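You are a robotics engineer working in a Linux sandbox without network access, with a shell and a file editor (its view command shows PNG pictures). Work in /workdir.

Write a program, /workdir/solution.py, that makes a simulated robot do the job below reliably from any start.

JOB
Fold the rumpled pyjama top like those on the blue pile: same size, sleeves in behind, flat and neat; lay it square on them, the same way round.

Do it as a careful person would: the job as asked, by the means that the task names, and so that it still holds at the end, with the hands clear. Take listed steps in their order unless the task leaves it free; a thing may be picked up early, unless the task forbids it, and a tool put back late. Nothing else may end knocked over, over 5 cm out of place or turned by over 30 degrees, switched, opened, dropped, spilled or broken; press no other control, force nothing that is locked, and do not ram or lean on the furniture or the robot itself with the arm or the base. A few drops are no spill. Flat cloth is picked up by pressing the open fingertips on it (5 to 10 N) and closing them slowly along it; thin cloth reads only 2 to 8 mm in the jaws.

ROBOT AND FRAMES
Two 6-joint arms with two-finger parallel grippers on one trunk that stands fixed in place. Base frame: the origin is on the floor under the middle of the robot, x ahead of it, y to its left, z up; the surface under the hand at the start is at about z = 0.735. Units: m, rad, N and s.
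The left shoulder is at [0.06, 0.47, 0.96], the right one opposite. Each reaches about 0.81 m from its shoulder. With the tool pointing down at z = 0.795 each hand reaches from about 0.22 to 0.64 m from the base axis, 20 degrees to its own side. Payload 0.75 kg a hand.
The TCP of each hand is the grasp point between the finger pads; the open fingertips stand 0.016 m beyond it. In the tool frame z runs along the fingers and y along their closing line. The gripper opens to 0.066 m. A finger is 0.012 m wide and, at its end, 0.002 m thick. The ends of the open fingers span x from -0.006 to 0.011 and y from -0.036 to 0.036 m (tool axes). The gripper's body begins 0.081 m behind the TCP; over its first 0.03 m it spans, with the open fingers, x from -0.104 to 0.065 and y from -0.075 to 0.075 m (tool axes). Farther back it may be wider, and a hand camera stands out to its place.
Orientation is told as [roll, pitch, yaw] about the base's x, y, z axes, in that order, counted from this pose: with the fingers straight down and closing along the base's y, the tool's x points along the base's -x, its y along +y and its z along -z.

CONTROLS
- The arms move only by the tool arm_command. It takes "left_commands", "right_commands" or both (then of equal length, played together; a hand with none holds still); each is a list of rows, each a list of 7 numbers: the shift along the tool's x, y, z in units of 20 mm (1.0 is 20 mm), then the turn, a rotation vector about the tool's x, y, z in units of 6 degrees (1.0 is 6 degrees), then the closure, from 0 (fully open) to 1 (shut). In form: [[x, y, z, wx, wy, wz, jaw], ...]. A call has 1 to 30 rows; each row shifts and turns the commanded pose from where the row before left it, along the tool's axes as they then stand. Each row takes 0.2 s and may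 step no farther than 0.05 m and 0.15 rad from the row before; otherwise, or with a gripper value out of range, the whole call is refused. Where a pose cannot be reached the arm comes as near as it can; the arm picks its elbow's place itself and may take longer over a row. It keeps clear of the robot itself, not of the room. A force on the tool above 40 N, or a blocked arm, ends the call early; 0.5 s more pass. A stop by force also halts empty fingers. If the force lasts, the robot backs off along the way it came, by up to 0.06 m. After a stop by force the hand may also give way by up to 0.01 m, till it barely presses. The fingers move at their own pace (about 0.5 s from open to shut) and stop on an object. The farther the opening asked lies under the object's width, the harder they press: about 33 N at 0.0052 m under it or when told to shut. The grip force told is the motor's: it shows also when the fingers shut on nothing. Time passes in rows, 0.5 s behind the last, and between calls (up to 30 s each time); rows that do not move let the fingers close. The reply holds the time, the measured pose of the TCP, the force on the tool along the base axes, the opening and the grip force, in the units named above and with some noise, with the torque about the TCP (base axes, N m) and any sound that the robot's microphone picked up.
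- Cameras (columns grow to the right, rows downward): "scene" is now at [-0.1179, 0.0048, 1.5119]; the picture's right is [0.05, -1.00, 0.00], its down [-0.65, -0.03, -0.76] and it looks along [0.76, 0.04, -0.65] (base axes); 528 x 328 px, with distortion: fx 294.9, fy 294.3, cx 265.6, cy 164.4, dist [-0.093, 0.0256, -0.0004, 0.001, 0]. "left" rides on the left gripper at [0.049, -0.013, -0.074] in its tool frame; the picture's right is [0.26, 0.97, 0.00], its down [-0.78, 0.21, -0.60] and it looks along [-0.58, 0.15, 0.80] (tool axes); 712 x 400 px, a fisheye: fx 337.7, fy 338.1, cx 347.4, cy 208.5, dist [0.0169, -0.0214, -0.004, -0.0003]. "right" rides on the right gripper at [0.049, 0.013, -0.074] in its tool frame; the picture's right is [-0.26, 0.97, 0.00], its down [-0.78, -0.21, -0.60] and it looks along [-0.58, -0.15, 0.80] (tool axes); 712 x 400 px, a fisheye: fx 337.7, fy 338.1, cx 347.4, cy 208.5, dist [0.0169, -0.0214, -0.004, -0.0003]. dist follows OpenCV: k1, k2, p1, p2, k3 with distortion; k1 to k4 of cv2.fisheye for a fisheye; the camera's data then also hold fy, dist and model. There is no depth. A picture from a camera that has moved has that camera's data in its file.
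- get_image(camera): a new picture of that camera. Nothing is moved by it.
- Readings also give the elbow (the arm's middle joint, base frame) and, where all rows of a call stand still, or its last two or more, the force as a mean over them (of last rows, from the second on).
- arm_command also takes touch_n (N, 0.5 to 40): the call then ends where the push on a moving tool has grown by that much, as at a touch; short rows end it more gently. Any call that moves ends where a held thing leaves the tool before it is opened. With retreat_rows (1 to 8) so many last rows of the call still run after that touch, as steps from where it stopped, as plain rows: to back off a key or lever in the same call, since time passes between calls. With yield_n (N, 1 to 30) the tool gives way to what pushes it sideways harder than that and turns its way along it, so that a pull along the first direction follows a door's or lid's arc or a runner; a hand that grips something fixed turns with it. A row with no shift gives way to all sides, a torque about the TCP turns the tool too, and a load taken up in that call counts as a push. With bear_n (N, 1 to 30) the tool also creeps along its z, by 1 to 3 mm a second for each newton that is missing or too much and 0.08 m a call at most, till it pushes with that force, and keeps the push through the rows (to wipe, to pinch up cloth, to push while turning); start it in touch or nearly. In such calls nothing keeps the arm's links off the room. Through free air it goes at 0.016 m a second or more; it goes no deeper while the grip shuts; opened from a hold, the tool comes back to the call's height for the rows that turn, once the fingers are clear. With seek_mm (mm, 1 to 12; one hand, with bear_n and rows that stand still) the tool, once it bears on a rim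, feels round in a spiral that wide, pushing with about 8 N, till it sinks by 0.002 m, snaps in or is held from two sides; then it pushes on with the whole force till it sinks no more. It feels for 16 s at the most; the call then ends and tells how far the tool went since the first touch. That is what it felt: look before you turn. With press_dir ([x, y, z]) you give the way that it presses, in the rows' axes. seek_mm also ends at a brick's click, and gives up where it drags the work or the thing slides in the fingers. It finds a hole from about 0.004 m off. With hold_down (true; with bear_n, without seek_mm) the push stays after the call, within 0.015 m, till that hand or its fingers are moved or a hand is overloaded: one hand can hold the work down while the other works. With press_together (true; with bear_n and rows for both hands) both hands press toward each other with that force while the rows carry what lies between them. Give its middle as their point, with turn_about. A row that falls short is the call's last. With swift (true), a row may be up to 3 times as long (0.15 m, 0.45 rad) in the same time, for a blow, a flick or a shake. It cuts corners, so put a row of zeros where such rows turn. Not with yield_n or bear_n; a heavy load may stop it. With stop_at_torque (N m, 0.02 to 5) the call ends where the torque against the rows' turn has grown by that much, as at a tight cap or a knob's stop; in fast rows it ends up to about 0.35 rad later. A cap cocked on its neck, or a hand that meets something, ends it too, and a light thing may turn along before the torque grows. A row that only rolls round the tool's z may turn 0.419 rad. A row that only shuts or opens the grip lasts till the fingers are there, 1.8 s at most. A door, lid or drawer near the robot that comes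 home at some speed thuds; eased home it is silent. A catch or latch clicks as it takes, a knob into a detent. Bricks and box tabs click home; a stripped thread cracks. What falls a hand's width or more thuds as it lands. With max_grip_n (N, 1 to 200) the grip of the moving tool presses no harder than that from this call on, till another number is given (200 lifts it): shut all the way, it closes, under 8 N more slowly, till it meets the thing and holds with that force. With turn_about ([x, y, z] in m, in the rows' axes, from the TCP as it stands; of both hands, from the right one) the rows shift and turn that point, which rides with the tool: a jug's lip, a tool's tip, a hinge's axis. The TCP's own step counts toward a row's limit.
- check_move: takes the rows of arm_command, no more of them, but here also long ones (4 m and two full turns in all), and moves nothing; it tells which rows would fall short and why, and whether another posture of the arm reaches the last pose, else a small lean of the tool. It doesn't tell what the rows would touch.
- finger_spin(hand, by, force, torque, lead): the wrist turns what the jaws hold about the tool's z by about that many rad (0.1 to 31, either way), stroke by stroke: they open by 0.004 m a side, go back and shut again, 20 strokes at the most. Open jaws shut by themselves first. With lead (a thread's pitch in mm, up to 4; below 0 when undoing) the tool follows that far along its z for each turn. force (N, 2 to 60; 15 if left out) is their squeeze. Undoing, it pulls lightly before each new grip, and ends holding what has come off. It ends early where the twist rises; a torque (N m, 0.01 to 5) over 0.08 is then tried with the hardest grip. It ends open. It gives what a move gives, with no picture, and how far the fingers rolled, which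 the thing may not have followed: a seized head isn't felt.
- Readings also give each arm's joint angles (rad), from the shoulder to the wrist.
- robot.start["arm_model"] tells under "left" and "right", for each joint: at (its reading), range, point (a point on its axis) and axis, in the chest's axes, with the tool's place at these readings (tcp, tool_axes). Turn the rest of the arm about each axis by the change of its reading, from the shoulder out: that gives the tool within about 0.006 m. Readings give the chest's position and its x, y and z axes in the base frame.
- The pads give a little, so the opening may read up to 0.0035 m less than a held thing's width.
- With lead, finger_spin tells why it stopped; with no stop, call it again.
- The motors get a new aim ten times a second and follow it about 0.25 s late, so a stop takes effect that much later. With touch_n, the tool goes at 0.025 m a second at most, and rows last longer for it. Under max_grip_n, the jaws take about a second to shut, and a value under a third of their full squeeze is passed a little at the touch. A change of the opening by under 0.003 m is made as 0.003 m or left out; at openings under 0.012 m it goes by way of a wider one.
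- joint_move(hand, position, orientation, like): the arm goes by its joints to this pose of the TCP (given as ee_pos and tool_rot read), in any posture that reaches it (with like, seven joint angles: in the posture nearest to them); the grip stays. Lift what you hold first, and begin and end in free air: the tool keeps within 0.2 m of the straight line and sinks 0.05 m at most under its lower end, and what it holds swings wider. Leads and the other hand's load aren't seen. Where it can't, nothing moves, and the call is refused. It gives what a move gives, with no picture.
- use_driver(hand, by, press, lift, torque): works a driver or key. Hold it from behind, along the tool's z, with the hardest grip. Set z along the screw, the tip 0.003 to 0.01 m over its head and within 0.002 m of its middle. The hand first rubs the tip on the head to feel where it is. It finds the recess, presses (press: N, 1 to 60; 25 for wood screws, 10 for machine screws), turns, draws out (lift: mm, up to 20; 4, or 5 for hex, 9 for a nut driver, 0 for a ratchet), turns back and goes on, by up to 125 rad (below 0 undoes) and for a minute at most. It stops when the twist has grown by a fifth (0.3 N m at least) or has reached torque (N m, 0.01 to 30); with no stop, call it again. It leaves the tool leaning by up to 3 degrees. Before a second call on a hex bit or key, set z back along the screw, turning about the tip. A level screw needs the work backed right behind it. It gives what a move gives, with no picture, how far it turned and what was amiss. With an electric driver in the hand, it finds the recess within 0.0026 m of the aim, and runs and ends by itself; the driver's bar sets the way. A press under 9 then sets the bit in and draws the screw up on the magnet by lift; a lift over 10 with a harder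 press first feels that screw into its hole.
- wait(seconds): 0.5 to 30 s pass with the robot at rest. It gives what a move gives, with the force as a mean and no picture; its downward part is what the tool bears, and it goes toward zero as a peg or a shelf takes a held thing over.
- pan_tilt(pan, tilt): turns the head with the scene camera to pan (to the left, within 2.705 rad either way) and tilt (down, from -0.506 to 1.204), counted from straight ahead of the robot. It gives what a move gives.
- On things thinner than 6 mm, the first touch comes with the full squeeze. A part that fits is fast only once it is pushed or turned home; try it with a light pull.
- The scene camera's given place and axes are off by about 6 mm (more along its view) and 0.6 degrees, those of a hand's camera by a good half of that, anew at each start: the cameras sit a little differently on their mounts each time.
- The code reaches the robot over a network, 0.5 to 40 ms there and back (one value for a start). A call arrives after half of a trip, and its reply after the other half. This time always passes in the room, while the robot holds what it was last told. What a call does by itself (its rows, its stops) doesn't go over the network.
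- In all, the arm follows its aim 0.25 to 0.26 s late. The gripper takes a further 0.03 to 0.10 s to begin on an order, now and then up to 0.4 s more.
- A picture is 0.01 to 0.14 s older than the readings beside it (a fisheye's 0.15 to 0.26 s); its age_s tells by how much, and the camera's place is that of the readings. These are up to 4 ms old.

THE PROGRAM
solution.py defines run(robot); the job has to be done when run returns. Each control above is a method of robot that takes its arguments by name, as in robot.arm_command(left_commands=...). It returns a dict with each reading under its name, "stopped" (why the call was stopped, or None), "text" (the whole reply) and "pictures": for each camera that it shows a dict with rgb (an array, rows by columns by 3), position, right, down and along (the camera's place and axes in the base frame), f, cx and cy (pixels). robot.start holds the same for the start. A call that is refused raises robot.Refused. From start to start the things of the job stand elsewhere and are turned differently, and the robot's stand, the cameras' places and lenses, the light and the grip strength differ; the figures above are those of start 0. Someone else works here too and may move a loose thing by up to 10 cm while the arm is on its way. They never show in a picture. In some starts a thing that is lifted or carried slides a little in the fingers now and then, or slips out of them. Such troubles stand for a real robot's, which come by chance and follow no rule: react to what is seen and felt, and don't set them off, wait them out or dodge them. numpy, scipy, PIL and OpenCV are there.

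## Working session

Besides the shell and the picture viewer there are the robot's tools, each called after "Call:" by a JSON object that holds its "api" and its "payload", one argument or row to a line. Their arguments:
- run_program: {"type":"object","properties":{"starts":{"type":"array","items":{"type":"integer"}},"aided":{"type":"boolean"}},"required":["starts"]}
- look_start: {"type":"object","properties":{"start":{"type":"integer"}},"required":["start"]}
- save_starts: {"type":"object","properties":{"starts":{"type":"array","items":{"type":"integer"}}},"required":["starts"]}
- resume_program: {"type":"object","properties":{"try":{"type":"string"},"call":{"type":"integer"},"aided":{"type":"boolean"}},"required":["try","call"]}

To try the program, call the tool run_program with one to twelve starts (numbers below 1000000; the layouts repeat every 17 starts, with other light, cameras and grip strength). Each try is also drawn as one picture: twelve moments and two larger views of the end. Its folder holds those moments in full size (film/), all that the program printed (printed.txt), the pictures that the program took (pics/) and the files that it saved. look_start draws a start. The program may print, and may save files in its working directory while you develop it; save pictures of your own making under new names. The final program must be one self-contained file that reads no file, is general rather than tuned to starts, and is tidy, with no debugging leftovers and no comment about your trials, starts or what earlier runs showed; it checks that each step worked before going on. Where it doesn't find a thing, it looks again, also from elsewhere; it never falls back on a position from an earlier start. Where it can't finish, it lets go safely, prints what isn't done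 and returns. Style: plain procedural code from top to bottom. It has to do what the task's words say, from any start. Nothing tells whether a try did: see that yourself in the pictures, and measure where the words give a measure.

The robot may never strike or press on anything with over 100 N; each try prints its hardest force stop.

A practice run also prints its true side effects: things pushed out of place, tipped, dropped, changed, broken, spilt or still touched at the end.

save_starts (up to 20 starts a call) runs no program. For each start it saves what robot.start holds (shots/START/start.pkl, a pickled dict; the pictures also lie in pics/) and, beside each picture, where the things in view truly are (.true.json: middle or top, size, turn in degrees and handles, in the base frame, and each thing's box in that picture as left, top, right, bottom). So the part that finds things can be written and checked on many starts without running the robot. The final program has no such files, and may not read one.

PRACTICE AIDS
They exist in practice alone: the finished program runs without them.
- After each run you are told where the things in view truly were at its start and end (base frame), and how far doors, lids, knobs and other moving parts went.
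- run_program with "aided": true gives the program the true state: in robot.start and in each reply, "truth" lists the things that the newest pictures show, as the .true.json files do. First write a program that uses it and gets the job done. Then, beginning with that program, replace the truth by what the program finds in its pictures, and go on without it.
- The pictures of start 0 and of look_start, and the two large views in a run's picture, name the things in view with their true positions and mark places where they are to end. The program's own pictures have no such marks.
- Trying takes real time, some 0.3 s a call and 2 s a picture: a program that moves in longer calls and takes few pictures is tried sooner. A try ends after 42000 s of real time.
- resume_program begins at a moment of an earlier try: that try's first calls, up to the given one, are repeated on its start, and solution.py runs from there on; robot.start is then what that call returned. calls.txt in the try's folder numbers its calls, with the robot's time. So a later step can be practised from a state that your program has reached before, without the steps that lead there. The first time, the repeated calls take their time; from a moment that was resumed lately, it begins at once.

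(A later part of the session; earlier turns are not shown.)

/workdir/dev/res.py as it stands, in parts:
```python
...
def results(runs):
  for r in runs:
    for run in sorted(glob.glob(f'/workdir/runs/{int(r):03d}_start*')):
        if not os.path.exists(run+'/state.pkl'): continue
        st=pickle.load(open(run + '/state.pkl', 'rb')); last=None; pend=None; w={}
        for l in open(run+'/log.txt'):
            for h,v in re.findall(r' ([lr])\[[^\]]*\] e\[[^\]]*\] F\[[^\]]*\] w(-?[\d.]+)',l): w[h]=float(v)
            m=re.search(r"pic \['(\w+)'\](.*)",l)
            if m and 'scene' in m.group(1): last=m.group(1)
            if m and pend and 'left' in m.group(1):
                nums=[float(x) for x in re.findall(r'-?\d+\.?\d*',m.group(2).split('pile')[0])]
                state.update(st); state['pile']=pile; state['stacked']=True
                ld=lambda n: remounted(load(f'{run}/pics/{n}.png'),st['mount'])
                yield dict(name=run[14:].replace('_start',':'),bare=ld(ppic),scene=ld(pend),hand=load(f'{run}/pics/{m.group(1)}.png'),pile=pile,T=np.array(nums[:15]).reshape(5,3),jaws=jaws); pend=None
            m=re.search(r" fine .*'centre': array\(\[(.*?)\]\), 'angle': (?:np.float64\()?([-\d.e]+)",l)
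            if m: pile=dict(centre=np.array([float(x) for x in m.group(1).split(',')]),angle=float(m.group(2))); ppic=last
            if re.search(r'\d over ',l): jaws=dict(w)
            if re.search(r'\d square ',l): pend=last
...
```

Call:
{"api": "run_program", "payload": {
  "starts": [172,173,174,175,176,177,178,179,180,181,182,183],
  "aided": false
}}

```text
start 172: the program ran to its end; ended at 257 s after 160 calls; force stops 0; side effects: none; picture: runs/051_start172/film.png
truly, at the start (base frame, m): rumpled pyjama top middle [0.485, 0.059, 0.757], its own corners (two of the hem, then the upper outer ends) [[0.438, 0.03, 0.738], [0.488, 0.065, 0.737], [0.525, 0.002, 0.736], [0.427, 0.168, 0.737]], the middle of its top edge [0.526, 0.1, 0.737], 22% lying open; slatted drainer middle [0.32, -0.355, 0.744], turned 0.0 degrees; folded pyjama top middle [0.451, 0.435, 0.766], turned -120.0 degrees; pink soap middle [0.32, -0.47, 0.747], turned 0.0 degrees; folded pyjama top middle [0.459, 0.438, 0.745], turned -123.0 degrees
truly, at the end (base frame, m): rumpled pyjama top middle [0.419, 0.453, 0.79], its own corners (two of the hem, then the upper outer ends) [[0.518, 0.441, 0.79], [0.49, 0.37, 0.787], [0.439, 0.489, 0.782], [0.405, 0.407, 0.79]], the middle of its top edge [0.503, 0.388, 0.788], 27% lying open; pink soap middle [0.32, -0.47, 0.747], turned 0.0 degrees; soap dish middle [0.32, -0.595, 0.75], turned 0.0 degrees; slatted drainer middle [0.32, -0.355, 0.744], turned 0.0 degrees; folded pyjama top middle [0.442, 0.445, 0.766], turned -120.0 degrees; folded pyjama top middle [0.45, 0.448, 0.745], turned -122.0 degrees; soap lid middle [0.32, -0.72, 0.759], turned 0.0 degrees

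start 173: the program ran to its end; ended at 355 s after 208 calls; force stops 2, the hardest at 55 N; side effects: none; picture: runs/051_start173/film.png
truly, at the start (base frame, m): rumpled pyjama top middle [0.435, 0.043, 0.757], its own corners (two of the hem, then the upper outer ends) [[0.379, 0.04, 0.738], [0.441, 0.047, 0.737], [0.442, -0.027, 0.736], [0.436, 0.166, 0.737]], the middle of its top edge [0.49, 0.059, 0.737], 22% lying open; folded pyjama top middle [0.432, 0.344, 0.766], turned -86.0 degrees; folded pyjama top middle [0.444, 0.351, 0.745], turned -88.0 degrees; slatted drainer middle [0.32, -0.355, 0.744], turned 0.0 degrees; pink soap middle [0.32, -0.47, 0.747], turned 0.0 degrees
truly, at the end (base frame, m): rumpled pyjama top middle [0.414, 0.341, 0.793], its own corners (two of the hem, then the upper outer ends) [[0.492, 0.393, 0.787], [0.479, 0.315, 0.789], [0.398, 0.401, 0.794], [0.463, 0.295, 0.8]], the middle of its top edge [0.522, 0.334, 0.78], 24% lying open; pink soap middle [0.32, -0.47, 0.747], turned 0.0 degrees; soap dish middle [0.32, -0.595, 0.75], turned 0.0 degrees; slatted drainer middle [0.32, -0.355, 0.744], turned 0.0 degrees; folded pyjama top middle [0.437, 0.343, 0.766], turned -78.0 degrees; soap lid middle [0.32, -0.72, 0.759], turned 0.0 degrees; folded pyjama top middle [0.447, 0.356, 0.745], turned -81.0 degrees

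start 174: the program ran to its end; ended at 275 s after 173 calls; force stops 0; side effects: none; picture: runs/051_start174/film.png
truly, at the start (base frame, m): rumpled pyjama top middle [0.501, 0.026, 0.757], its own corners (two of the hem, then the upper outer ends) [[0.445, 0.025, 0.738], [0.507, 0.03, 0.737], [0.506, -0.044, 0.736], [0.506, 0.149, 0.737]], the middle of its top edge [0.557, 0.04, 0.737], 22% lying open; slatted drainer middle [0.37, -0.305, 0.744], turned 0.0 degrees; folded pyjama top middle [0.461, 0.381, 0.766], turned -104.0 degrees
truly, at the end (base frame, m): rumpled pyjama top middle [0.452, 0.385, 0.789], its own corners (two of the hem, then the upper outer ends) [[0.53, 0.385, 0.784], [0.533, 0.33, 0.787], [0.478, 0.386, 0.782], [0.432, 0.363, 0.79]], the middle of its top edge [0.549, 0.352, 0.783], 27% lying open; soap dish middle [0.37, -0.545, 0.75], turned 0.0 degrees; pink soap middle [0.37, -0.42, 0.747], turned 0.0 degrees; soap lid middle [0.37, -0.67, 0.759], turned 0.0 degrees; folded pyjama top middle [0.459, 0.374, 0.766], turned -105.0 degrees; slatted drainer middle [0.37, -0.305, 0.744], turned 0.0 degrees; folded pyjama top middle [0.468, 0.375, 0.745], turned -108.0 degrees

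start 175: the program ran to its end; ended at 265 s after 165 calls; force stops 0; side effects: none; picture: runs/051_start175/film.png
truly, at the start (base frame, m): rumpled pyjama top middle [0.477, 0.055, 0.757], its own corners (two of the hem, then the upper outer ends) [[0.44, 0.014, 0.738], [0.478, 0.062, 0.737], [0.531, 0.012, 0.736], [0.39, 0.143, 0.737]], the middle of its top edge [0.505, 0.106, 0.737], 22% lying open; folded pyjama top middle [0.475, 0.272, 0.766], turned -67.0 degrees; folded pyjama top middle [0.482, 0.28, 0.745], turned -70.0 degrees; slatted drainer middle [0.32, -0.355, 0.744], turned 0.0 degrees
truly, at the end (base frame, m): rumpled pyjama top middle [0.463, 0.243, 0.79], its own corners (two of the hem, then the upper outer ends) [[0.544, 0.326, 0.784], [0.578, 0.253, 0.786], [0.45, 0.271, 0.786], [0.508, 0.218, 0.792]], the middle of its top edge [0.557, 0.278, 0.789], 27% lying open; pink soap middle [0.32, -0.47, 0.747], turned 0.0 degrees; soap dish middle [0.32, -0.595, 0.75], turned 0.0 degrees; slatted drainer middle [0.32, -0.355, 0.744], turned 0.0 degrees; soap lid middle [0.32, -0.72, 0.759], turned 0.0 degrees; folded pyjama top middle [0.466, 0.241, 0.766], turned -64.0 degrees; folded pyjama top middle [0.472, 0.246, 0.745], turned -66.0 degrees

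start 176: the program ran to its end; ended at 247 s after 156 calls; force stops 0; side effects: none; picture: runs/051_start176/film.png
truly, at the start (base frame, m): rumpled pyjama top middle [0.449, 0.0, 0.757], its own corners (two of the hem, then the upper outer ends) [[0.399, -0.024, 0.738], [0.453, 0.006, 0.737], [0.483, -0.062, 0.736], [0.403, 0.114, 0.737]], the middle of its top edge [0.494, 0.036, 0.737], 22% lying open; slatted drainer middle [0.32, -0.355, 0.744], turned 0.0 degrees; folded pyjama top middle [0.535, 0.391, 0.766], turned -96.0 degrees; folded pyjama top middle [0.545, 0.388, 0.745], turned -99.0 degrees; pink soap middle [0.32, -0.47, 0.747], turned 0.0 degrees
truly, at the end (base frame, m): rumpled pyjama top middle [0.517, 0.381, 0.79], its own corners (two of the hem, then the upper outer ends) [[0.606, 0.419, 0.784], [0.612, 0.334, 0.787], [0.535, 0.438, 0.781], [0.529, 0.318, 0.799]], the middle of its top edge [0.621, 0.353, 0.788], 26% lying open; pink soap middle [0.32, -0.47, 0.747], turned 0.0 degrees; soap dish middle [0.32, -0.595, 0.75], turned 0.0 degrees; slatted drainer middle [0.32, -0.355, 0.744], turned 0.0 degrees; soap lid middle [0.32, -0.72, 0.759], turned 0.0 degrees; folded pyjama top middle [0.528, 0.384, 0.766], turned -98.0 degrees; folded pyjama top middle [0.538, 0.38, 0.745], turned -100.0 degrees

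start 177: the program ran to its end; ended at 1027 s after 654 calls; force stops 1, the hardest at 40 N; side effects: none; picture: runs/051_start177/film.png
truly, at the start (base frame, m): rumpled pyjama top middle [0.516, 0.121, 0.757], its own corners (two of the hem, then the upper outer ends) [[0.462, 0.107, 0.738], [0.521, 0.126, 0.737], [0.537, 0.054, 0.736], [0.494, 0.242, 0.737]], the middle of its top edge [0.567, 0.147, 0.737], 22% lying open; slatted drainer middle [0.37, -0.305, 0.744], turned 0.0 degrees; folded pyjama top middle [0.552, 0.409, 0.766], turned -83.0 degrees; folded pyjama top middle [0.564, 0.418, 0.745], turned -86.0 degrees; pink soap middle [0.37, -0.42, 0.747], turned 0.0 degrees
truly, at the end (base frame, m): rumpled pyjama top middle [0.551, 0.42, 0.79], its own corners (two of the hem, then the upper outer ends) [[0.63, 0.468, 0.783], [0.64, 0.403, 0.786], [0.571, 0.428, 0.785], [0.582, 0.373, 0.794]], the middle of its top edge [0.658, 0.438, 0.778], 26% lying open; soap dish middle [0.37, -0.545, 0.75], turned 0.0 degrees; pink soap middle [0.37, -0.42, 0.747], turned 0.0 degrees; soap lid middle [0.37, -0.67, 0.759], turned 0.0 degrees; slatted drainer middle [0.393, -0.307, 0.744], turned -33.0 degrees; folded pyjama top middle [0.555, 0.428, 0.766], turned -77.0 degrees; folded pyjama top middle [0.565, 0.441, 0.745], turned -79.0 degrees
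Not done: the top does not lie neatly folded on the pile.

start 178: the program ran to its end; ended at 250 s after 157 calls; force stops 0; side effects: none; picture: runs/051_start178/film.png
truly, at the start (base frame, m): rumpled pyjama top middle [0.477, 0.047, 0.757], its own corners (two of the hem, then the upper outer ends) [[0.439, 0.007, 0.738], [0.479, 0.054, 0.737], [0.531, 0.002, 0.736], [0.394, 0.137, 0.736]], the middle of its top edge [0.507, 0.097, 0.737], 22% lying open; slatted drainer middle [0.32, -0.355, 0.744], turned 0.0 degrees; folded pyjama top middle [0.456, 0.407, 0.766], turned -90.0 degrees; folded pyjama top middle [0.466, 0.41, 0.745], turned -92.0 degrees; pink soap middle [0.32, -0.47, 0.747], turned 0.0 degrees
truly, at the end (base frame, m): rumpled pyjama top middle [0.448, 0.416, 0.79], its own corners (two of the hem, then the upper outer ends) [[0.56, 0.466, 0.789], [0.543, 0.389, 0.787], [0.461, 0.475, 0.781], [0.451, 0.357, 0.799]], the middle of its top edge [0.554, 0.414, 0.781], 25% lying open; pink soap middle [0.32, -0.47, 0.747], turned 0.0 degrees; soap dish middle [0.32, -0.595, 0.75], turned 0.0 degrees; slatted drainer middle [0.32, -0.355, 0.744], turned 0.0 degrees; folded pyjama top middle [0.453, 0.41, 0.766], turned -89.0 degrees; folded pyjama top middle [0.463, 0.414, 0.745], turned -92.0 degrees; soap lid middle [0.32, -0.72, 0.759], turned 0.0 degrees

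start 179: the program ran to its end; ended at 682 s after 429 calls; force stops 1, the hardest at 40 N; side effects: none; picture: runs/051_start179/film.png
truly, at the start (base frame, m): rumpled pyjama top middle [0.492, -0.029, 0.757], its own corners (two of the hem, then the upper outer ends) [[0.437, -0.039, 0.738], [0.498, -0.025, 0.737], [0.509, -0.098, 0.736], [0.478, 0.093, 0.737]], the middle of its top edge [0.545, -0.007, 0.737], 22% lying open; slatted drainer middle [0.32, -0.355, 0.744], turned 0.0 degrees
truly, at the end (base frame, m): rumpled pyjama top middle [0.511, 0.435, 0.79], its own corners (two of the hem, then the upper outer ends) [[0.578, 0.484, 0.793], [0.613, 0.421, 0.787], [0.527, 0.471, 0.782], [0.542, 0.4, 0.791]], the middle of its top edge [0.603, 0.488, 0.793], 26% lying open; pink soap middle [0.32, -0.47, 0.747], turned 0.0 degrees; soap dish middle [0.32, -0.595, 0.75], turned 0.0 degrees; slatted drainer middle [0.32, -0.355, 0.744], turned 0.0 degrees; soap lid middle [0.32, -0.72, 0.759], turned 0.0 degrees; folded pyjama top middle [0.502, 0.424, 0.766], turned -100.0 degrees; folded pyjama top middle [0.512, 0.421, 0.745], turned -102.0 degrees
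Not done: the pile is not seen back in its place.

start 180: the program ran to its end; ended at 303 s after 184 calls; force stops 0; side effects: none; picture: runs/051_start180/film.png
truly, at the start (base frame, m): rumpled pyjama top middle [0.475, -0.005, 0.757], its own corners (two of the hem, then the upper outer ends) [[0.427, -0.033, 0.738], [0.478, 0.001, 0.737], [0.514, -0.063, 0.736], [0.42, 0.105, 0.736]], the middle of its top edge [0.517, 0.035, 0.737], 22% lying open; folded pyjama top middle [0.478, 0.344, 0.766], turned -59.0 degrees; folded pyjama top middle [0.484, 0.349, 0.745], turned -61.0 degrees; slatted drainer middle [0.32, -0.355, 0.744], turned 0.0 degrees
truly, at the end (base frame, m): rumpled pyjama top middle [0.465, 0.338, 0.789], its own corners (two of the hem, then the upper outer ends) [[0.513, 0.435, 0.786], [0.562, 0.362, 0.787], [0.44, 0.376, 0.791], [0.506, 0.319, 0.792]], the middle of its top edge [0.561, 0.391, 0.782], 27% lying open; pink soap middle [0.32, -0.47, 0.747], turned 0.0 degrees; soap dish middle [0.32, -0.595, 0.75], turned 0.0 degrees; slatted drainer middle [0.32, -0.355, 0.744], turned 0.0 degrees; soap lid middle [0.32, -0.72, 0.759], turned 0.0 degrees; folded pyjama top middle [0.479, 0.35, 0.766], turned -56.0 degrees; folded pyjama top middle [0.483, 0.356, 0.745], turned -58.0 degrees

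start 181: the program ran to its end; ended at 243 s after 156 calls; force stops 0; side effects: none; picture: runs/051_start181/film.png
truly, at the start (base frame, m): rumpled pyjama top middle [0.442, -0.031, 0.757], its own corners (two of the hem, then the upper outer ends) [[0.389, -0.048, 0.738], [0.447, -0.026, 0.737], [0.466, -0.097, 0.736], [0.414, 0.089, 0.737]], the middle of its top edge [0.493, -0.003, 0.737], 22% lying open; folded pyjama top middle [0.459, 0.335, 0.766], turned -96.0 degrees; slatted drainer middle [0.32, -0.355, 0.744], turned 0.0 degrees; folded pyjama top middle [0.469, 0.333, 0.745], turned -98.0 degrees; pink soap middle [0.32, -0.47, 0.747], turned 0.0 degrees
truly, at the end (base frame, m): rumpled pyjama top middle [0.429, 0.34, 0.791], its own corners (two of the hem, then the upper outer ends) [[0.524, 0.351, 0.784], [0.51, 0.313, 0.792], [0.445, 0.385, 0.785], [0.438, 0.284, 0.795]], the middle of its top edge [0.527, 0.33, 0.784], 24% lying open; pink soap middle [0.32, -0.47, 0.747], turned 0.0 degrees; soap dish middle [0.32, -0.595, 0.75], turned 0.0 degrees; slatted drainer middle [0.32, -0.355, 0.744], turned 0.0 degrees; soap lid middle [0.32, -0.72, 0.759], turned 0.0 degrees; folded pyjama top middle [0.45, 0.336, 0.766], turned -101.0 degrees; folded pyjama top middle [0.46, 0.334, 0.745], turned -104.0 degrees

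start 182: the program ran to its end; ended at 257 s after 163 calls; force stops 0; side effects: none; picture: runs/051_start182/film.png
truly, at the start (base frame, m): rumpled pyjama top middle [0.452, -0.024, 0.757], its own corners (two of the hem, then the upper outer ends) [[0.404, -0.053, 0.738], [0.455, -0.018, 0.737], [0.492, -0.082, 0.736], [0.395, 0.085, 0.736]], the middle of its top edge [0.493, 0.016, 0.737], 22% lying open; folded pyjama top middle [0.489, 0.314, 0.766], turned -116.0 degrees; slatted drainer middle [0.32, -0.355, 0.744], turned 0.0 degrees; folded pyjama top middle [0.497, 0.318, 0.745], turned -119.0 degrees; pink soap middle [0.32, -0.47, 0.747], turned 0.0 degrees
truly, at the end (base frame, m): rumpled pyjama top middle [0.472, 0.325, 0.791], its own corners (two of the hem, then the upper outer ends) [[0.556, 0.314, 0.791], [0.548, 0.271, 0.789], [0.497, 0.368, 0.785], [0.459, 0.254, 0.792]], the middle of its top edge [0.564, 0.286, 0.783], 24% lying open; pink soap middle [0.32, -0.47, 0.747], turned 0.0 degrees; soap dish middle [0.32, -0.595, 0.75], turned 0.0 degrees; slatted drainer middle [0.32, -0.355, 0.744], turned 0.0 degrees; soap lid middle [0.32, -0.72, 0.759], turned 0.0 degrees; folded pyjama top middle [0.476, 0.326, 0.766], turned -116.0 degrees; folded pyjama top middle [0.485, 0.331, 0.745], turned -118.0 degrees

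start 183: the program ran to its end; ended at 266 s after 165 calls; force stops 0; side effects: none; picture: runs/051_start183/film.png
truly, at the start (base frame, m): rumpled pyjama top middle [0.511, -0.015, 0.757], its own corners (two of the hem, then the upper outer ends) [[0.463, -0.043, 0.738], [0.514, -0.009, 0.737], [0.55, -0.073, 0.736], [0.455, 0.095, 0.737]], the middle of its top edge [0.553, 0.025, 0.737], 22% lying open; folded pyjama top middle [0.583, 0.31, 0.766], turned -58.0 degrees; slatted drainer middle [0.32, -0.355, 0.744], turned 0.0 degrees; folded pyjama top middle [0.588, 0.315, 0.745], turned -60.0 degrees
truly, at the end (base frame, m): rumpled pyjama top middle [0.574, 0.314, 0.789], its own corners (two of the hem, then the upper outer ends) [[0.635, 0.389, 0.783], [0.67, 0.345, 0.79], [0.547, 0.352, 0.785], [0.622, 0.285, 0.792]], the middle of its top edge [0.66, 0.371, 0.793], 26% lying open; pink soap middle [0.32, -0.47, 0.747], turned 0.0 degrees; soap dish middle [0.32, -0.595, 0.75], turned 0.0 degrees; slatted drainer middle [0.32, -0.355, 0.744], turned 0.0 degrees; soap lid middle [0.32, -0.72, 0.759], turned 0.0 degrees
```

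```bash
cd /workdir/dev; grep -h -E " square |!!|not seen" /dev/null; for r in ../runs/051_*; do echo "== $r"; grep -E " square |!!| over " $r/log.txt | cut -c1-250; done; cat ../runs/051_start177/printed.txt; sed -i 's/T=np.array(nums\[:15\]).reshape(5,3),jaws/T=np.array(nums[:15]).reshape(5,3) if len(nums)>=15 else None,jaws/' res.py; python3 res.py 51
```

```text
== ../runs/051_start172
 206.3  3453 over [-0.    -0.012] -0.001 [[0, 0, 0, 0, 0, 0, 0], [0, 0, 1, 1, 0, 0, 0], [0, 0, 0, 0, 0, 0, 0], [13, 12, 10, 6, 1, 0, 0]]
 214.8  3704 over [ 0.    -0.009] -0.004 [[0, 0, 0, 0, 0, 0, 0], [0, 0, 0, 1, 1, 2, 0], [0, 0, 0, 0, 0, 0, 0], [10, 10, 8, 3, 0, 0, 0]]
 238.4  3833 square [-0.007 -0.001] 0.0 collar 0.92 [-0.011 -0.014] 0.0 [[7, -1, 0, 0, 6, 10, 8], [-2, 0, 2, 2, 2, 3, 2], [-8, -14, -13, -13, -10, -8, -10], [10, 10, 9, 8, 7, 7, 7]]
== ../runs/051_start173
 248.7  3794   #148 14  r[ 0.383 -0.201  0.751] e[-9.  1.  1.] F[ 2. -2.  1.] w12.4 q4=-0.6 !! stopped in row 13 (right hand): the force on the tool passed its limit at 51 N (the readings are from after the stop); the commanded pose is now the measur
 290.7  4258   #168 14  r[ 0.354 -0.215  0.75 ] e[-19.  -7.  -0.] F[-2. -2.  6.] w11.5 q4=-0.3 !! stopped in row 13 (right hand): the force on the tool passed its limit at 55 N (the readings are from after the stop); the commanded pose is now the mea
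 313.6  4601 over [0.    0.003] -0.001 [[0, 0, 0, 0, 0, 0, 0], [0, 0, 0, 0, 4, 4, 5], [0, 0, 0, 0, 0, 0, 0], [2, 2, 0, 0, 0, 0, 0]]
 336.5  4707 square [-0.008  0.002] 0.0 collar 0.86 [-0.009 -0.019] 0.0 [[-2, -10, -8, -2, 11, 7, 12], [-6, -4, -2, 1, 4, 6, 8], [-2, -4, -6, -4, -2, -2, 0], [1, 0, 0, 1, -1, 0, -2]]
== ../runs/051_start174
 217.7  3453 over [0.015 0.013] 0.0 [[0, 0, 0, 2, 0, 0, 0], [0, 15, 15, 18, 19, 20, 2], [2, 0, 2, 1, 1, 2, 2], [0, 0, 1, 0, 0, 0, 0]]
 225.8  3679 over [-0.012 -0.001] 0.0 [[0, 0, 0, 1, 0, 0, 0], [0, 2, 1, 4, 8, 11, 2], [2, 0, 1, 1, 1, 1, 0], [2, 7, 13, 14, 14, 13, 0]]
 234.1  3859 over [0.007 0.011] -0.005 [[0, 0, 0, 0, 0, 0, 0], [0, 12, 11, 13, 17, 19, 2], [2, 0, 2, 1, 0, 0, 0], [0, 1, 3, 3, 3, 5, 0]]
 257.5  3964 square [-0.009  0.016] 0.0 collar 0.92 [-0.01   0.002] 0.0 [[10, 6, 6, 1, -2, 12, 16], [8, 14, 15, 17, 18, 19, 0], [2, 0, 2, 1, 0, -1, -2], [-1, 0, 1, 2, 3, 5, 10]]
== ../runs/051_start175
 224.2  3482 over [0.007 0.004] 0.005 [[0, 0, 0, 2, 0, 0, 0], [0, 6, 7, 8, 7, 6, 5], [0, 0, 0, 0, 0, 0, 0], [0, 4, 4, 0, 0, 0, 0]]
 247.8  3659 square [-0.001  0.014] 0.0 collar 0.67 [ 0.006 -0.005] 0.0 [[18, 9, 12, 15, 20, 18, 15], [0, 4, 5, 6, 7, 8, 5], [0, 0, 0, -1, -1, 0, 0], [-3, 3, 2, 1, 0, -2, -2]]
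== ../runs/051_start176
 204.7  3366 over [-0.    -0.003] 0.002 [[0, 0, 0, 0, 0, 0, 0], [0, 0, 0, 4, 3, 0, 0], [0, 0, 0, 0, 0, 0, 0], [1, 6, 5, 1, 0, 0, 0]]
 228.2  3538 square [-0.002 -0.011] 0.0 collar 0.83 [-0.001 -0.011] 0.0 [[16, 3, 4, 3, 8, 9, 7], [-4, -4, 0, 5, 4, 0, -2], [0, -2, -2, -3, -2, 0, 0], [0, 6, 5, 3, 3, 7, 12]]
== ../runs/051_start177
 902.3  8509   #579 1  l[ 0.438 -0.002  0.779] e[ -8. -10.   2.] F[-12.  14.  -0.] w4.1 q4=0.2 r[ 0.318 -0.007  0.777] e[-17.  11.  -0.] F[0. 2. 2.] w4.8 q4=0.0 !! stopped in row 1 (left hand): the force on the tool passed its limit at 40 N (the read
 976.1  9082 over [0.025 0.021] 0.01 [[0, 0, 0, 0, 0, 0, 0], [6, 24, 26, 28, 28, 26, 10], [0, 0, 0, 0, 0, 0, 0], [0, 0, 0, 0, 0, 0, 0]]
 983.9  9247 over [0.005 0.005] 0.002 [[0, 0, 0, 0, 0, 0, 0], [0, 8, 6, 10, 8, 8, 8], [0, 0, 0, 0, 0, 0, 0], [0, 6, 4, 4, 2, 2, 0]]
1008.1  9398 square [0.008 0.028] 0.0 collar 0.69 [ 0.018 -0.003] 0.0 [[20, 4, 4, 10, 20, 30, 28], [-4, 0, 0, 4, 4, 8, 8], [0, 0, -2, -2, 0, -2, -2], [-4, 4, 6, 4, 4, 6, 10]]
== ../runs/051_start178
 209.0  3343 over [0.003 0.004] 0.003 [[0, 0, 0, 0, 0, 0, 0], [8, 0, 6, 8, 4, 6, 6], [0, 0, 0, 0, 0, 0, 0], [0, 0, 2, 0, 0, 0, 0]]
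 232.3  3510 square [ 0.004 -0.003] 0.0 collar 0.82 [0.009 0.005] 0.0 [[22, 22, 18, 14, 14, 18, 20], [2, 4, 10, 8, 8, 10, 4], [0, 0, 0, 0, 0, -1, 0], [0, 0, 2, 2, 0, 2, 2]]
== ../runs/051_start179
 221.7  3356   #132 25  l[0.521 0.441 0.789] e[134. 346. -16.] F[-7. -0.  3.] w64.0 q4=-0.0 !! stopped in row 5 (left hand): the force on the tool passed its limit at 40 N (the readings are from after the stop); the commanded pose is now the measured
 263.3  3846 over [ 0.    -0.002] 0.005 [[0, 0, 0, 0, 0, 0, 0], [0, 0, 0, 0, 0, 0, 0], [0, 0, 0, 0, 0, 0, 0], [0, 7, 0, 0, 0, 0, 0]]
 286.8  3978 square [0.002 0.01 ] 0.0 collar 0.73 [0.004 0.024] 0.0 [[16, 11, 2, 0, -3, -4, 13], [8, 6, 5, 3, 1, 0, -2], [-2, -2, -1, -2, -2, 0, -1], [-3, 6, 0, -1, -1, -3, -4]]
 603.8  6482 over [0.002 0.011] -0.004 [[0, 0, 0, 0, 0, 0, 0], [0, 0, 3, 7, 11, 12, 10], [0, 0, 0, 0, 0, 0, 0], [0, 0, 0, 0, 0, 0, 0]]
 611.5  6616 over [0.    0.006] -0.004 [[0, 0, 0, 0, 0, 0, 0], [0, 0, 0, 4, 6, 7, 6], [0, 0, 0, 0, 0, 0, 0], [0, 2, 0, 0, 0, 0, 0]]
 634.6  6724 square [-0.007  0.019] 0.0 collar 0.86 [-0.009  0.017] 0.0 [[10, 9, 0, -4, -6, 2, 10], [6, 5, 7, 7, 8, 7, 5], [-6, -7, -8, -5, -4, -3, -4], [-1, 2, -2, -2, -2, -2, -3]]
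== ../runs/051_start180
 253.7  3809 over [-0.002 -0.014] -0.008 [[0, 0, 0, 0, 0, 0, 0], [0, 0, 0, 0, 0, 0, 0], [0, 0, 0, 0, 0, 0, 2], [14, 14, 13, 8, 4, 0, 0]]
 262.0  3964 over [-0.    -0.004] -0.002 [[0, 0, 0, 0, 0, 0, 0], [0, 0, 0, 2, 4, 4, 3], [0, 0, 0, 0, 0, 0, 2], [6, 8, 9, 5, 1, 0, 0]]
 285.3  4080 square [-0.008 -0.   ] 0.0 collar 0.92 [-0.006 -0.01 ] 0.0 [[17, 0, -4, -5, 4, 12, 8], [-3, 0, 2, 3, 4, 5, 3], [0, 0, -2, -3, -3, -2, 0], [6, 8, 10, 8, 5, 4, -2]]
== ../runs/051_start181
 200.8  3348 over [ 0.    -0.006] -0.012 [[0, 0, 0, 0, 0, 0, 0], [0, 0, 0, 0, 0, 0, 0], [0, 0, 0, 0, 0, 0, 0], [7, 7, 3, 0, 0, 0, 0]]
 224.6  3527 square [-0.016 -0.   ] 0.0 collar 0.81 [-0.015  0.012] 0.0 [[6, 4, -8, -7, -12, -12, -9], [-10, -3, -3, -2, -3, -3, -4], [-3, -5, -6, -7, -6, -6, -5], [8, 7, 5, 1, -1, -1, -7]]
== ../runs/051_start182
 216.3  3380 over [ 0.    -0.002] 0.01 [[0, 0, 0, 0, 0, 0, 0], [0, 0, 0, 0, 0, 0, 0], [0, 0, 0, 0, 0, 0, 0], [0, 4, 3, 0, 0, 0, 0]]
 239.3  3577 square [0.005 0.003] 0.0 collar 0.86 [0.014 0.001] 0.0 [[12, 8, 11, 11, 8, 12, 20], [-8, -4, -4, -4, -3, -1, -1], [0, 2, 0, 0, 0, -2, -2], [0, 2, 1, 1, 2, 2, 5]]
== ../runs/051_start183
 215.5  3193 over [0.003 0.01 ] 0.001 [[0, 0, 2, 3, 0, 0, 0], [0, 0, 6, 7, 10, 11, 10], [0, 0, 0, 0, 0, 0, 0], [0, 0, 0, 0, 0, 0, 0]]
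 223.9  3391 over [0.    0.005] -0.001 [[0, 0, 3, 0, 0, 0, 0], [0, 0, 0, 2, 4, 6, 6], [0, 0, 0, 0, 0, 0, 0], [0, 0, 0, 0, 0, 0, 0]]
 246.8  3567 square [-0.006  0.001] 0.0 collar 0.79 [0.006 0.001] 0.0 [[14, 9, 8, 6, 8, 16, 14], [-2, 0, 2, 2, 4, 7, 8], [-2, -1, -3, -2, -3, -2, -2], [-2, 0, -1, -1, 0, -1, 0]]
Not done: the top does not lie neatly folded on the pile.
(1120, 2000, 3)
```

View /workdir/pics/a.png

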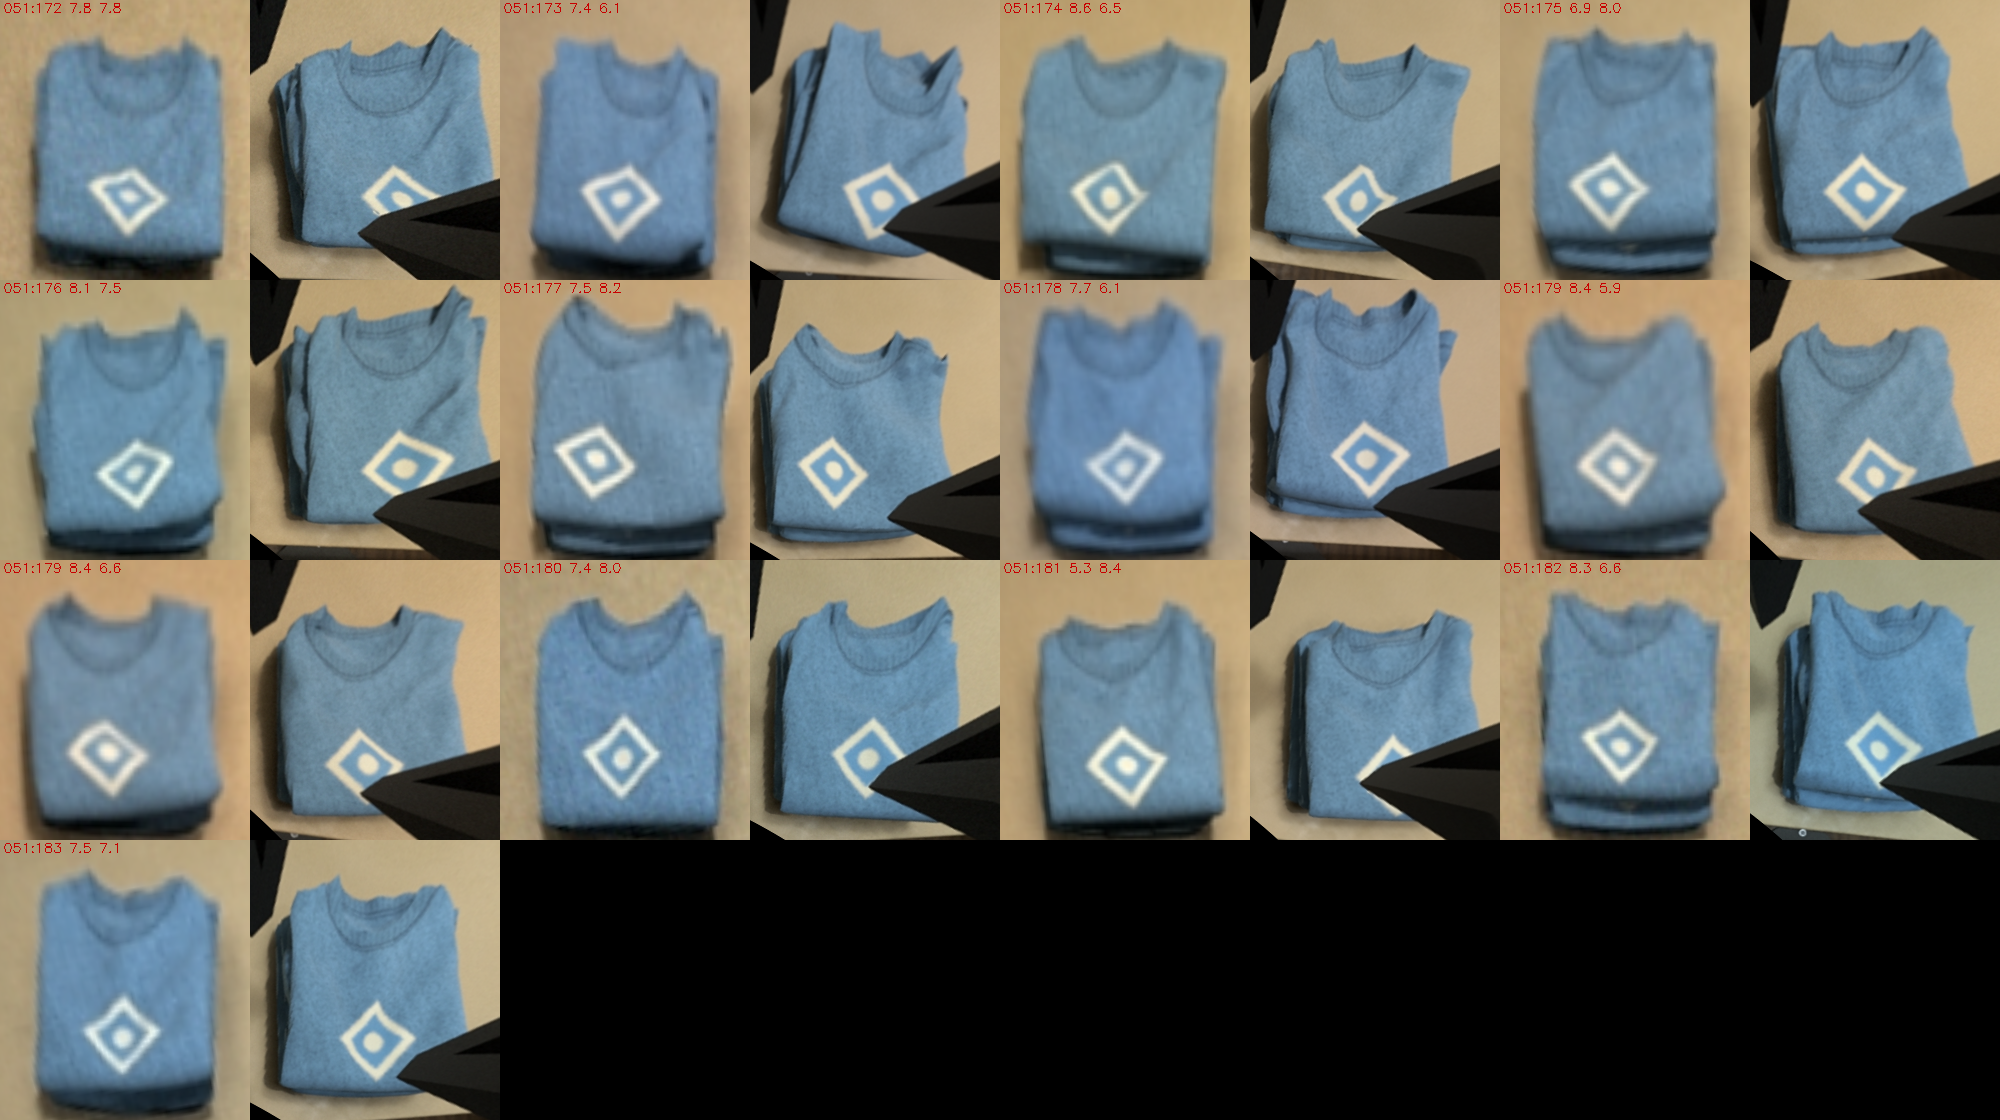

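```bash
cd /workdir/dev; grep -v -E "^ *[0-9.]+ +[0-9]+   #" ../runs/051_start179/log.txt | grep -E "slide|fine|bare|return_pile| pile " | cut -c1-330 | sed -n '1,200p'
```

```text
   4.0     5 pile {'score': np.float32(1.320189), 'centre': array([0.5  , 0.424]), 'angle': np.float64(-0.26179938779914913)}
   4.0     5 fine {'score': np.float32(1.320189), 'centre': array([0.513, 0.432]), 'angle': np.float64(-0.2436433658873341), 'size': array([0.207, 0.169])}
   4.0     7 pile {'score': np.float32(1.2914898), 'centre': array([0.5  , 0.424]), 'angle': np.float64(-0.3221831822270791)}
   4.0     7 fine {'score': np.float32(1.2914898), 'centre': array([0.513, 0.432]), 'angle': np.float64(-0.24828498753928102), 'size': array([0.207, 0.169])}
  83.1  1629 pile {'score': np.float32(1.3018451), 'centre': array([0.5  , 0.424]), 'angle': np.float64(-0.27446492631919606)}
  83.1  1629 fine {'score': np.float32(1.3018451), 'centre': array([0.512, 0.432]), 'angle': np.float64(-0.23801579796668682), 'size': array([0.207, 0.168])}
 108.1  1922 pile {'score': np.float32(1.3195971), 'centre': array([0.496, 0.428]), 'angle': np.float64(-0.29037567552651655)}
 108.1  1922 fine {'score': np.float32(1.3195971), 'centre': array([0.512, 0.434]), 'angle': np.float64(-0.2517170590269453), 'size': array([0.207, 0.169])}
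 132.3  2231 pile {'score': np.float32(1.3420726), 'centre': array([0.5  , 0.428]), 'angle': np.float64(-0.2778969978068604)}
 132.3  2231 fine {'score': np.float32(1.3420726), 'centre': array([0.514, 0.437]), 'angle': np.float64(-0.24910446502342898), 'size': array([0.208, 0.17 ])}
 156.9  2552 pile {'score': np.float32(1.3443208), 'centre': array([0.504, 0.432]), 'angle': np.float64(-0.2491044650234291)}
 156.9  2553 fine {'score': np.float32(1.3443208), 'centre': array([0.516, 0.439]), 'angle': np.float64(-0.25682354309659017), 'size': array([0.209, 0.171])}
 178.0  2799 pile {'score': np.float32(1.361349), 'centre': array([0.504, 0.432]), 'angle': np.float64(-0.28300348187650526)}
 178.0  2800 fine {'score': np.float32(1.361349), 'centre': array([0.516, 0.44 ]), 'angle': np.float64(-0.25602971574675265), 'size': array([0.209, 0.171])}
 202.7  3144 pile {'score': np.float32(1.3566778), 'centre': array([0.504, 0.432]), 'angle': np.float64(-0.28220965452666746)}
 202.7  3145 fine {'score': np.float32(1.3566778), 'centre': array([0.516, 0.441]), 'angle': np.float64(-0.25364089194160033), 'size': array([0.209, 0.172])}
 207.6  3155 bare 0 1375
 214.2  3347 < slide (right, {centre:[ 0.395 -0.029], angle:-1.694, size:[0.225 0.172], fill:0.976}, 0.745, {centre:[ 0.43  -0.135], angle:3.192}) -> {centre:[ 0.432 -0.142], angle:-3.092}
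 216.9  3350 pile {'score': np.float32(1.3643348), 'centre': array([0.5  , 0.436]), 'angle': np.float64(-0.25364089194160044)}
 216.9  3351 fine {'score': np.float32(1.3643348), 'centre': array([0.516, 0.441]), 'angle': np.float64(-0.2564301939272865), 'size': array([0.21 , 0.171])}
 220.1  3354 bare 16 1305
 223.1  3358 < slide (left, {score:1.364, centre:[0.516 0.441], angle:-0.256, size:[0.21  0.171]}, 0.777, {centre:[0.39 0.11], angle:0.000}) -> {centre:[0.516 0.441], angle:-0.256}
 225.4  3361 pile {'score': np.float32(1.3586901), 'centre': array([0.5  , 0.436]), 'angle': np.float64(-0.2564301939272866)}
 225.4  3361 fine {'score': np.float32(1.3586901), 'centre': array([0.515, 0.441]), 'angle': np.float64(-0.2562643986512611), 'size': array([0.21 , 0.171])}
 228.7  3364 bare 11 1324
 235.6  3378 < slide (left, {score:1.359, centre:[0.515 0.441], angle:-0.256, size:[0.21  0.171]}, 0.777, {centre:[0.39 0.11], angle:0.000}) -> {centre:[0.389 0.107], angle:0.086}
 238.6  3381 pile {'score': np.float32(1.1611245), 'centre': array([0.376, 0.088]), 'angle': np.float64(0.08635217756234548)}
 238.6  3381 fine {'score': np.float32(1.1611245), 'centre': array([0.392, 0.09 ]), 'angle': np.float64(0.11386978447613492), 'size': array([0.211, 0.178])}
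 253.7  3629 bare 0 1009
 311.9  4182 pile {'score': np.float32(1.1614281), 'centre': array([0.38 , 0.088]), 'angle': np.float64(0.21858953959579486)}
 311.9  4182 fine {'score': np.float32(1.1614281), 'centre': array([0.392, 0.09 ]), 'angle': np.float64(0.12356511212274657), 'size': array([0.211, 0.178])}
 315.8  4186 bare 4 1070
 323.0  4200 < slide (left, {score:1.161, centre:[0.392 0.09 ], angle:0.124, size:[0.211 0.178]}, 0.777, {score:1.364, centre:[0.516 0.441], angle:-0.256, size:[0.21  0.17 -> {centre:[0.518 0.446], angle:-0.344}
 325.3  4203 pile {'score': np.float32(1.3472719), 'centre': array([0.508, 0.448]), 'angle': np.float64(-0.3699616610177001)}
 325.3  4203 fine {'score': np.float32(1.3472719), 'centre': array([0.524, 0.453]), 'angle': np.float64(-0.3823077581004426), 'size': array([0.212, 0.172])}
 325.3  4204 pile {'score': np.float32(1.368515), 'centre': array([0.512, 0.444]), 'angle': np.float64(-0.4608475744401872)}
 325.3  4204 fine {'score': np.float32(1.368515), 'centre': array([0.524, 0.453]), 'angle': np.float64(-0.3893005237204431), 'size': array([0.212, 0.172])}
 416.2  5055 pile {'score': np.float32(1.3660216), 'centre': array([0.508, 0.448]), 'angle': np.float64(-0.389300523720443)}
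 416.2  5055 fine {'score': np.float32(1.3660216), 'centre': array([0.525, 0.453]), 'angle': np.float64(-0.37875192583041783), 'size': array([0.212, 0.172])}
 416.2  5056 pile {'score': np.float32(1.3666354), 'centre': array([0.508, 0.448]), 'angle': np.float64(-0.4311118033902477)}
 416.2  5056 fine {'score': np.float32(1.3666354), 'centre': array([0.524, 0.453]), 'angle': np.float64(-0.38263467435507237), 'size': array([0.212, 0.171])}
 480.2  5498 pile {'score': np.float32(1.340678), 'centre': array([0.512, 0.444]), 'angle': np.float64(-0.40881461313498724)}
 480.2  5498 fine {'score': np.float32(1.340678), 'centre': array([0.525, 0.452]), 'angle': np.float64(-0.3866572708548709), 'size': array([0.211, 0.171])}
 505.1  5679 pile {'score': np.float32(1.3658786), 'centre': array([0.512, 0.444]), 'angle': np.float64(-0.46519708719461583)}
 505.1  5679 fine {'score': np.float32(1.3658786), 'centre': array([0.526, 0.453]), 'angle': np.float64(-0.39091500932795736), 'size': array([0.211, 0.172])}
 526.9  5811 pile {'score': np.float32(1.3457936), 'centre': array([0.508, 0.448]), 'angle': np.float64(-0.3909150093279572)}
 526.9  5811 fine {'score': np.float32(1.3457936), 'centre': array([0.525, 0.453]), 'angle': np.float64(-0.38694729954933443), 'size': array([0.212, 0.172])}
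 551.8  5995 pile {'score': np.float32(1.369345), 'centre': array([0.508, 0.448]), 'angle': np.float64(-0.3869472995493344)}
 551.8  5995 fine {'score': np.float32(1.369345), 'centre': array([0.525, 0.453]), 'angle': np.float64(-0.3860843653144685), 'size': array([0.212, 0.172])}
 556.5  6002 bare 0 1373
 563.2  6114 < slide (right, {centre:[ 0.393 -0.008], angle:-1.678, size:[0.222 0.174], fill:0.975}, 0.745, {centre:[ 0.43  -0.135], angle:3.192}) -> {centre:[ 0.431 -0.14 ], angle:-3.080}
 566.0  6117 pile {'score': np.float32(1.3387535), 'centre': array([0.508, 0.448]), 'angle': np.float64(-0.4122643040943834)}
 566.0  6117 fine {'score': np.float32(1.3387535), 'centre': array([0.524, 0.453]), 'angle': np.float64(-0.3840504678607668), 'size': array([0.212, 0.172])}
 569.4  6120 bare 3 1357
 576.5  6134 < slide (left, {score:1.339, centre:[0.524 0.453], angle:-0.384, size:[0.212 0.172]}, 0.777, {centre:[0.39 0.11], angle:0.000}) -> {centre:[0.388 0.105], angle:0.087}
 579.6  6137 pile {'score': np.float32(1.1966519), 'centre': array([0.368, 0.088]), 'angle': np.float64(0.0870372948629865)}
 579.6  6137 fine {'score': np.float32(1.1966519), 'centre': array([0.385, 0.092]), 'angle': np.float64(0.11554496270673802), 'size': array([0.212, 0.178])}
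 594.0  6286 bare 0 992
 640.1  6730 pile {'score': np.float32(1.2077718), 'centre': array([0.38, 0.1 ]), 'angle': np.float64(-0.015354731192836812)}
 640.1  6730 fine {'score': np.float32(1.2077718), 'centre': array([0.389, 0.096]), 'angle': np.float64(0.10271230295787244), 'size': array([0.209, 0.183])}
 643.7  6735 bare 11 1192
 650.9  6884 < slide (left, {score:1.208, centre:[0.389 0.096], angle:0.103, size:[0.209 0.183]}, 0.790, {score:1.364, centre:[0.516 0.441], angle:-0.256, size:[0.21  0.17 -> {centre:[0.518 0.446], angle:-0.344}
 653.3  6892 pile {'score': np.float32(1.0957681), 'centre': array([0.512, 0.456]), 'angle': np.float64(-0.7100734448329318)}
 653.3  6892 fine {'score': np.float32(1.0957681), 'centre': array([0.512, 0.456]), 'angle': np.float64(-0.7100734448329318)}
 656.1  6897 bare 143 1360
 660.6  6982 < slide (left, {score:1.096, centre:[0.512 0.456], angle:-0.710}, 0.790, {score:1.364, centre:[0.516 0.441], angle:-0.256, size:[0.21  0.171]}) -> {centre:[0.518 0.435], angle:-0.329}
 662.8  6986 pile {'score': np.float32(1.0492775), 'centre': array([0.504, 0.408]), 'angle': np.float64(-0.8001002277921714)}
 662.8  6986 fine {'score': np.float32(1.0492775), 'centre': array([0.522, 0.419]), 'angle': np.float64(-0.6834151837336188), 'size': array([0.231, 0.195])}
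 665.9  6991 bare 36 1311
 670.3  7065 < slide (left, {score:1.049, centre:[0.522 0.419], angle:-0.683, size:[0.231 0.195]}, 0.790, {score:1.364, centre:[0.516 0.441], angle:-0.256, size:[0.21  0.1 -> {centre:[0.515 0.445], angle:-0.321}
 672.4  7071 pile {'score': np.float32(1.1163236), 'centre': array([0.504, 0.42 ]), 'angle': np.float64(-0.765898545719367)}
 672.4  7071 fine {'score': np.float32(1.1163236), 'centre': array([0.523, 0.428]), 'angle': np.float64(-0.6462725053228913), 'size': array([0.23 , 0.195])}
 675.6  7075 bare 19 1267
 679.9  7146 < slide (left, {score:1.116, centre:[0.523 0.428], angle:-0.646, size:[0.23  0.195]}, 0.790, {score:1.364, centre:[0.516 0.441], angle:-0.256, size:[0.21  0.1 -> {centre:[0.516 0.441], angle:-0.416}
 682.1  7152 < return_pile () -> False
```

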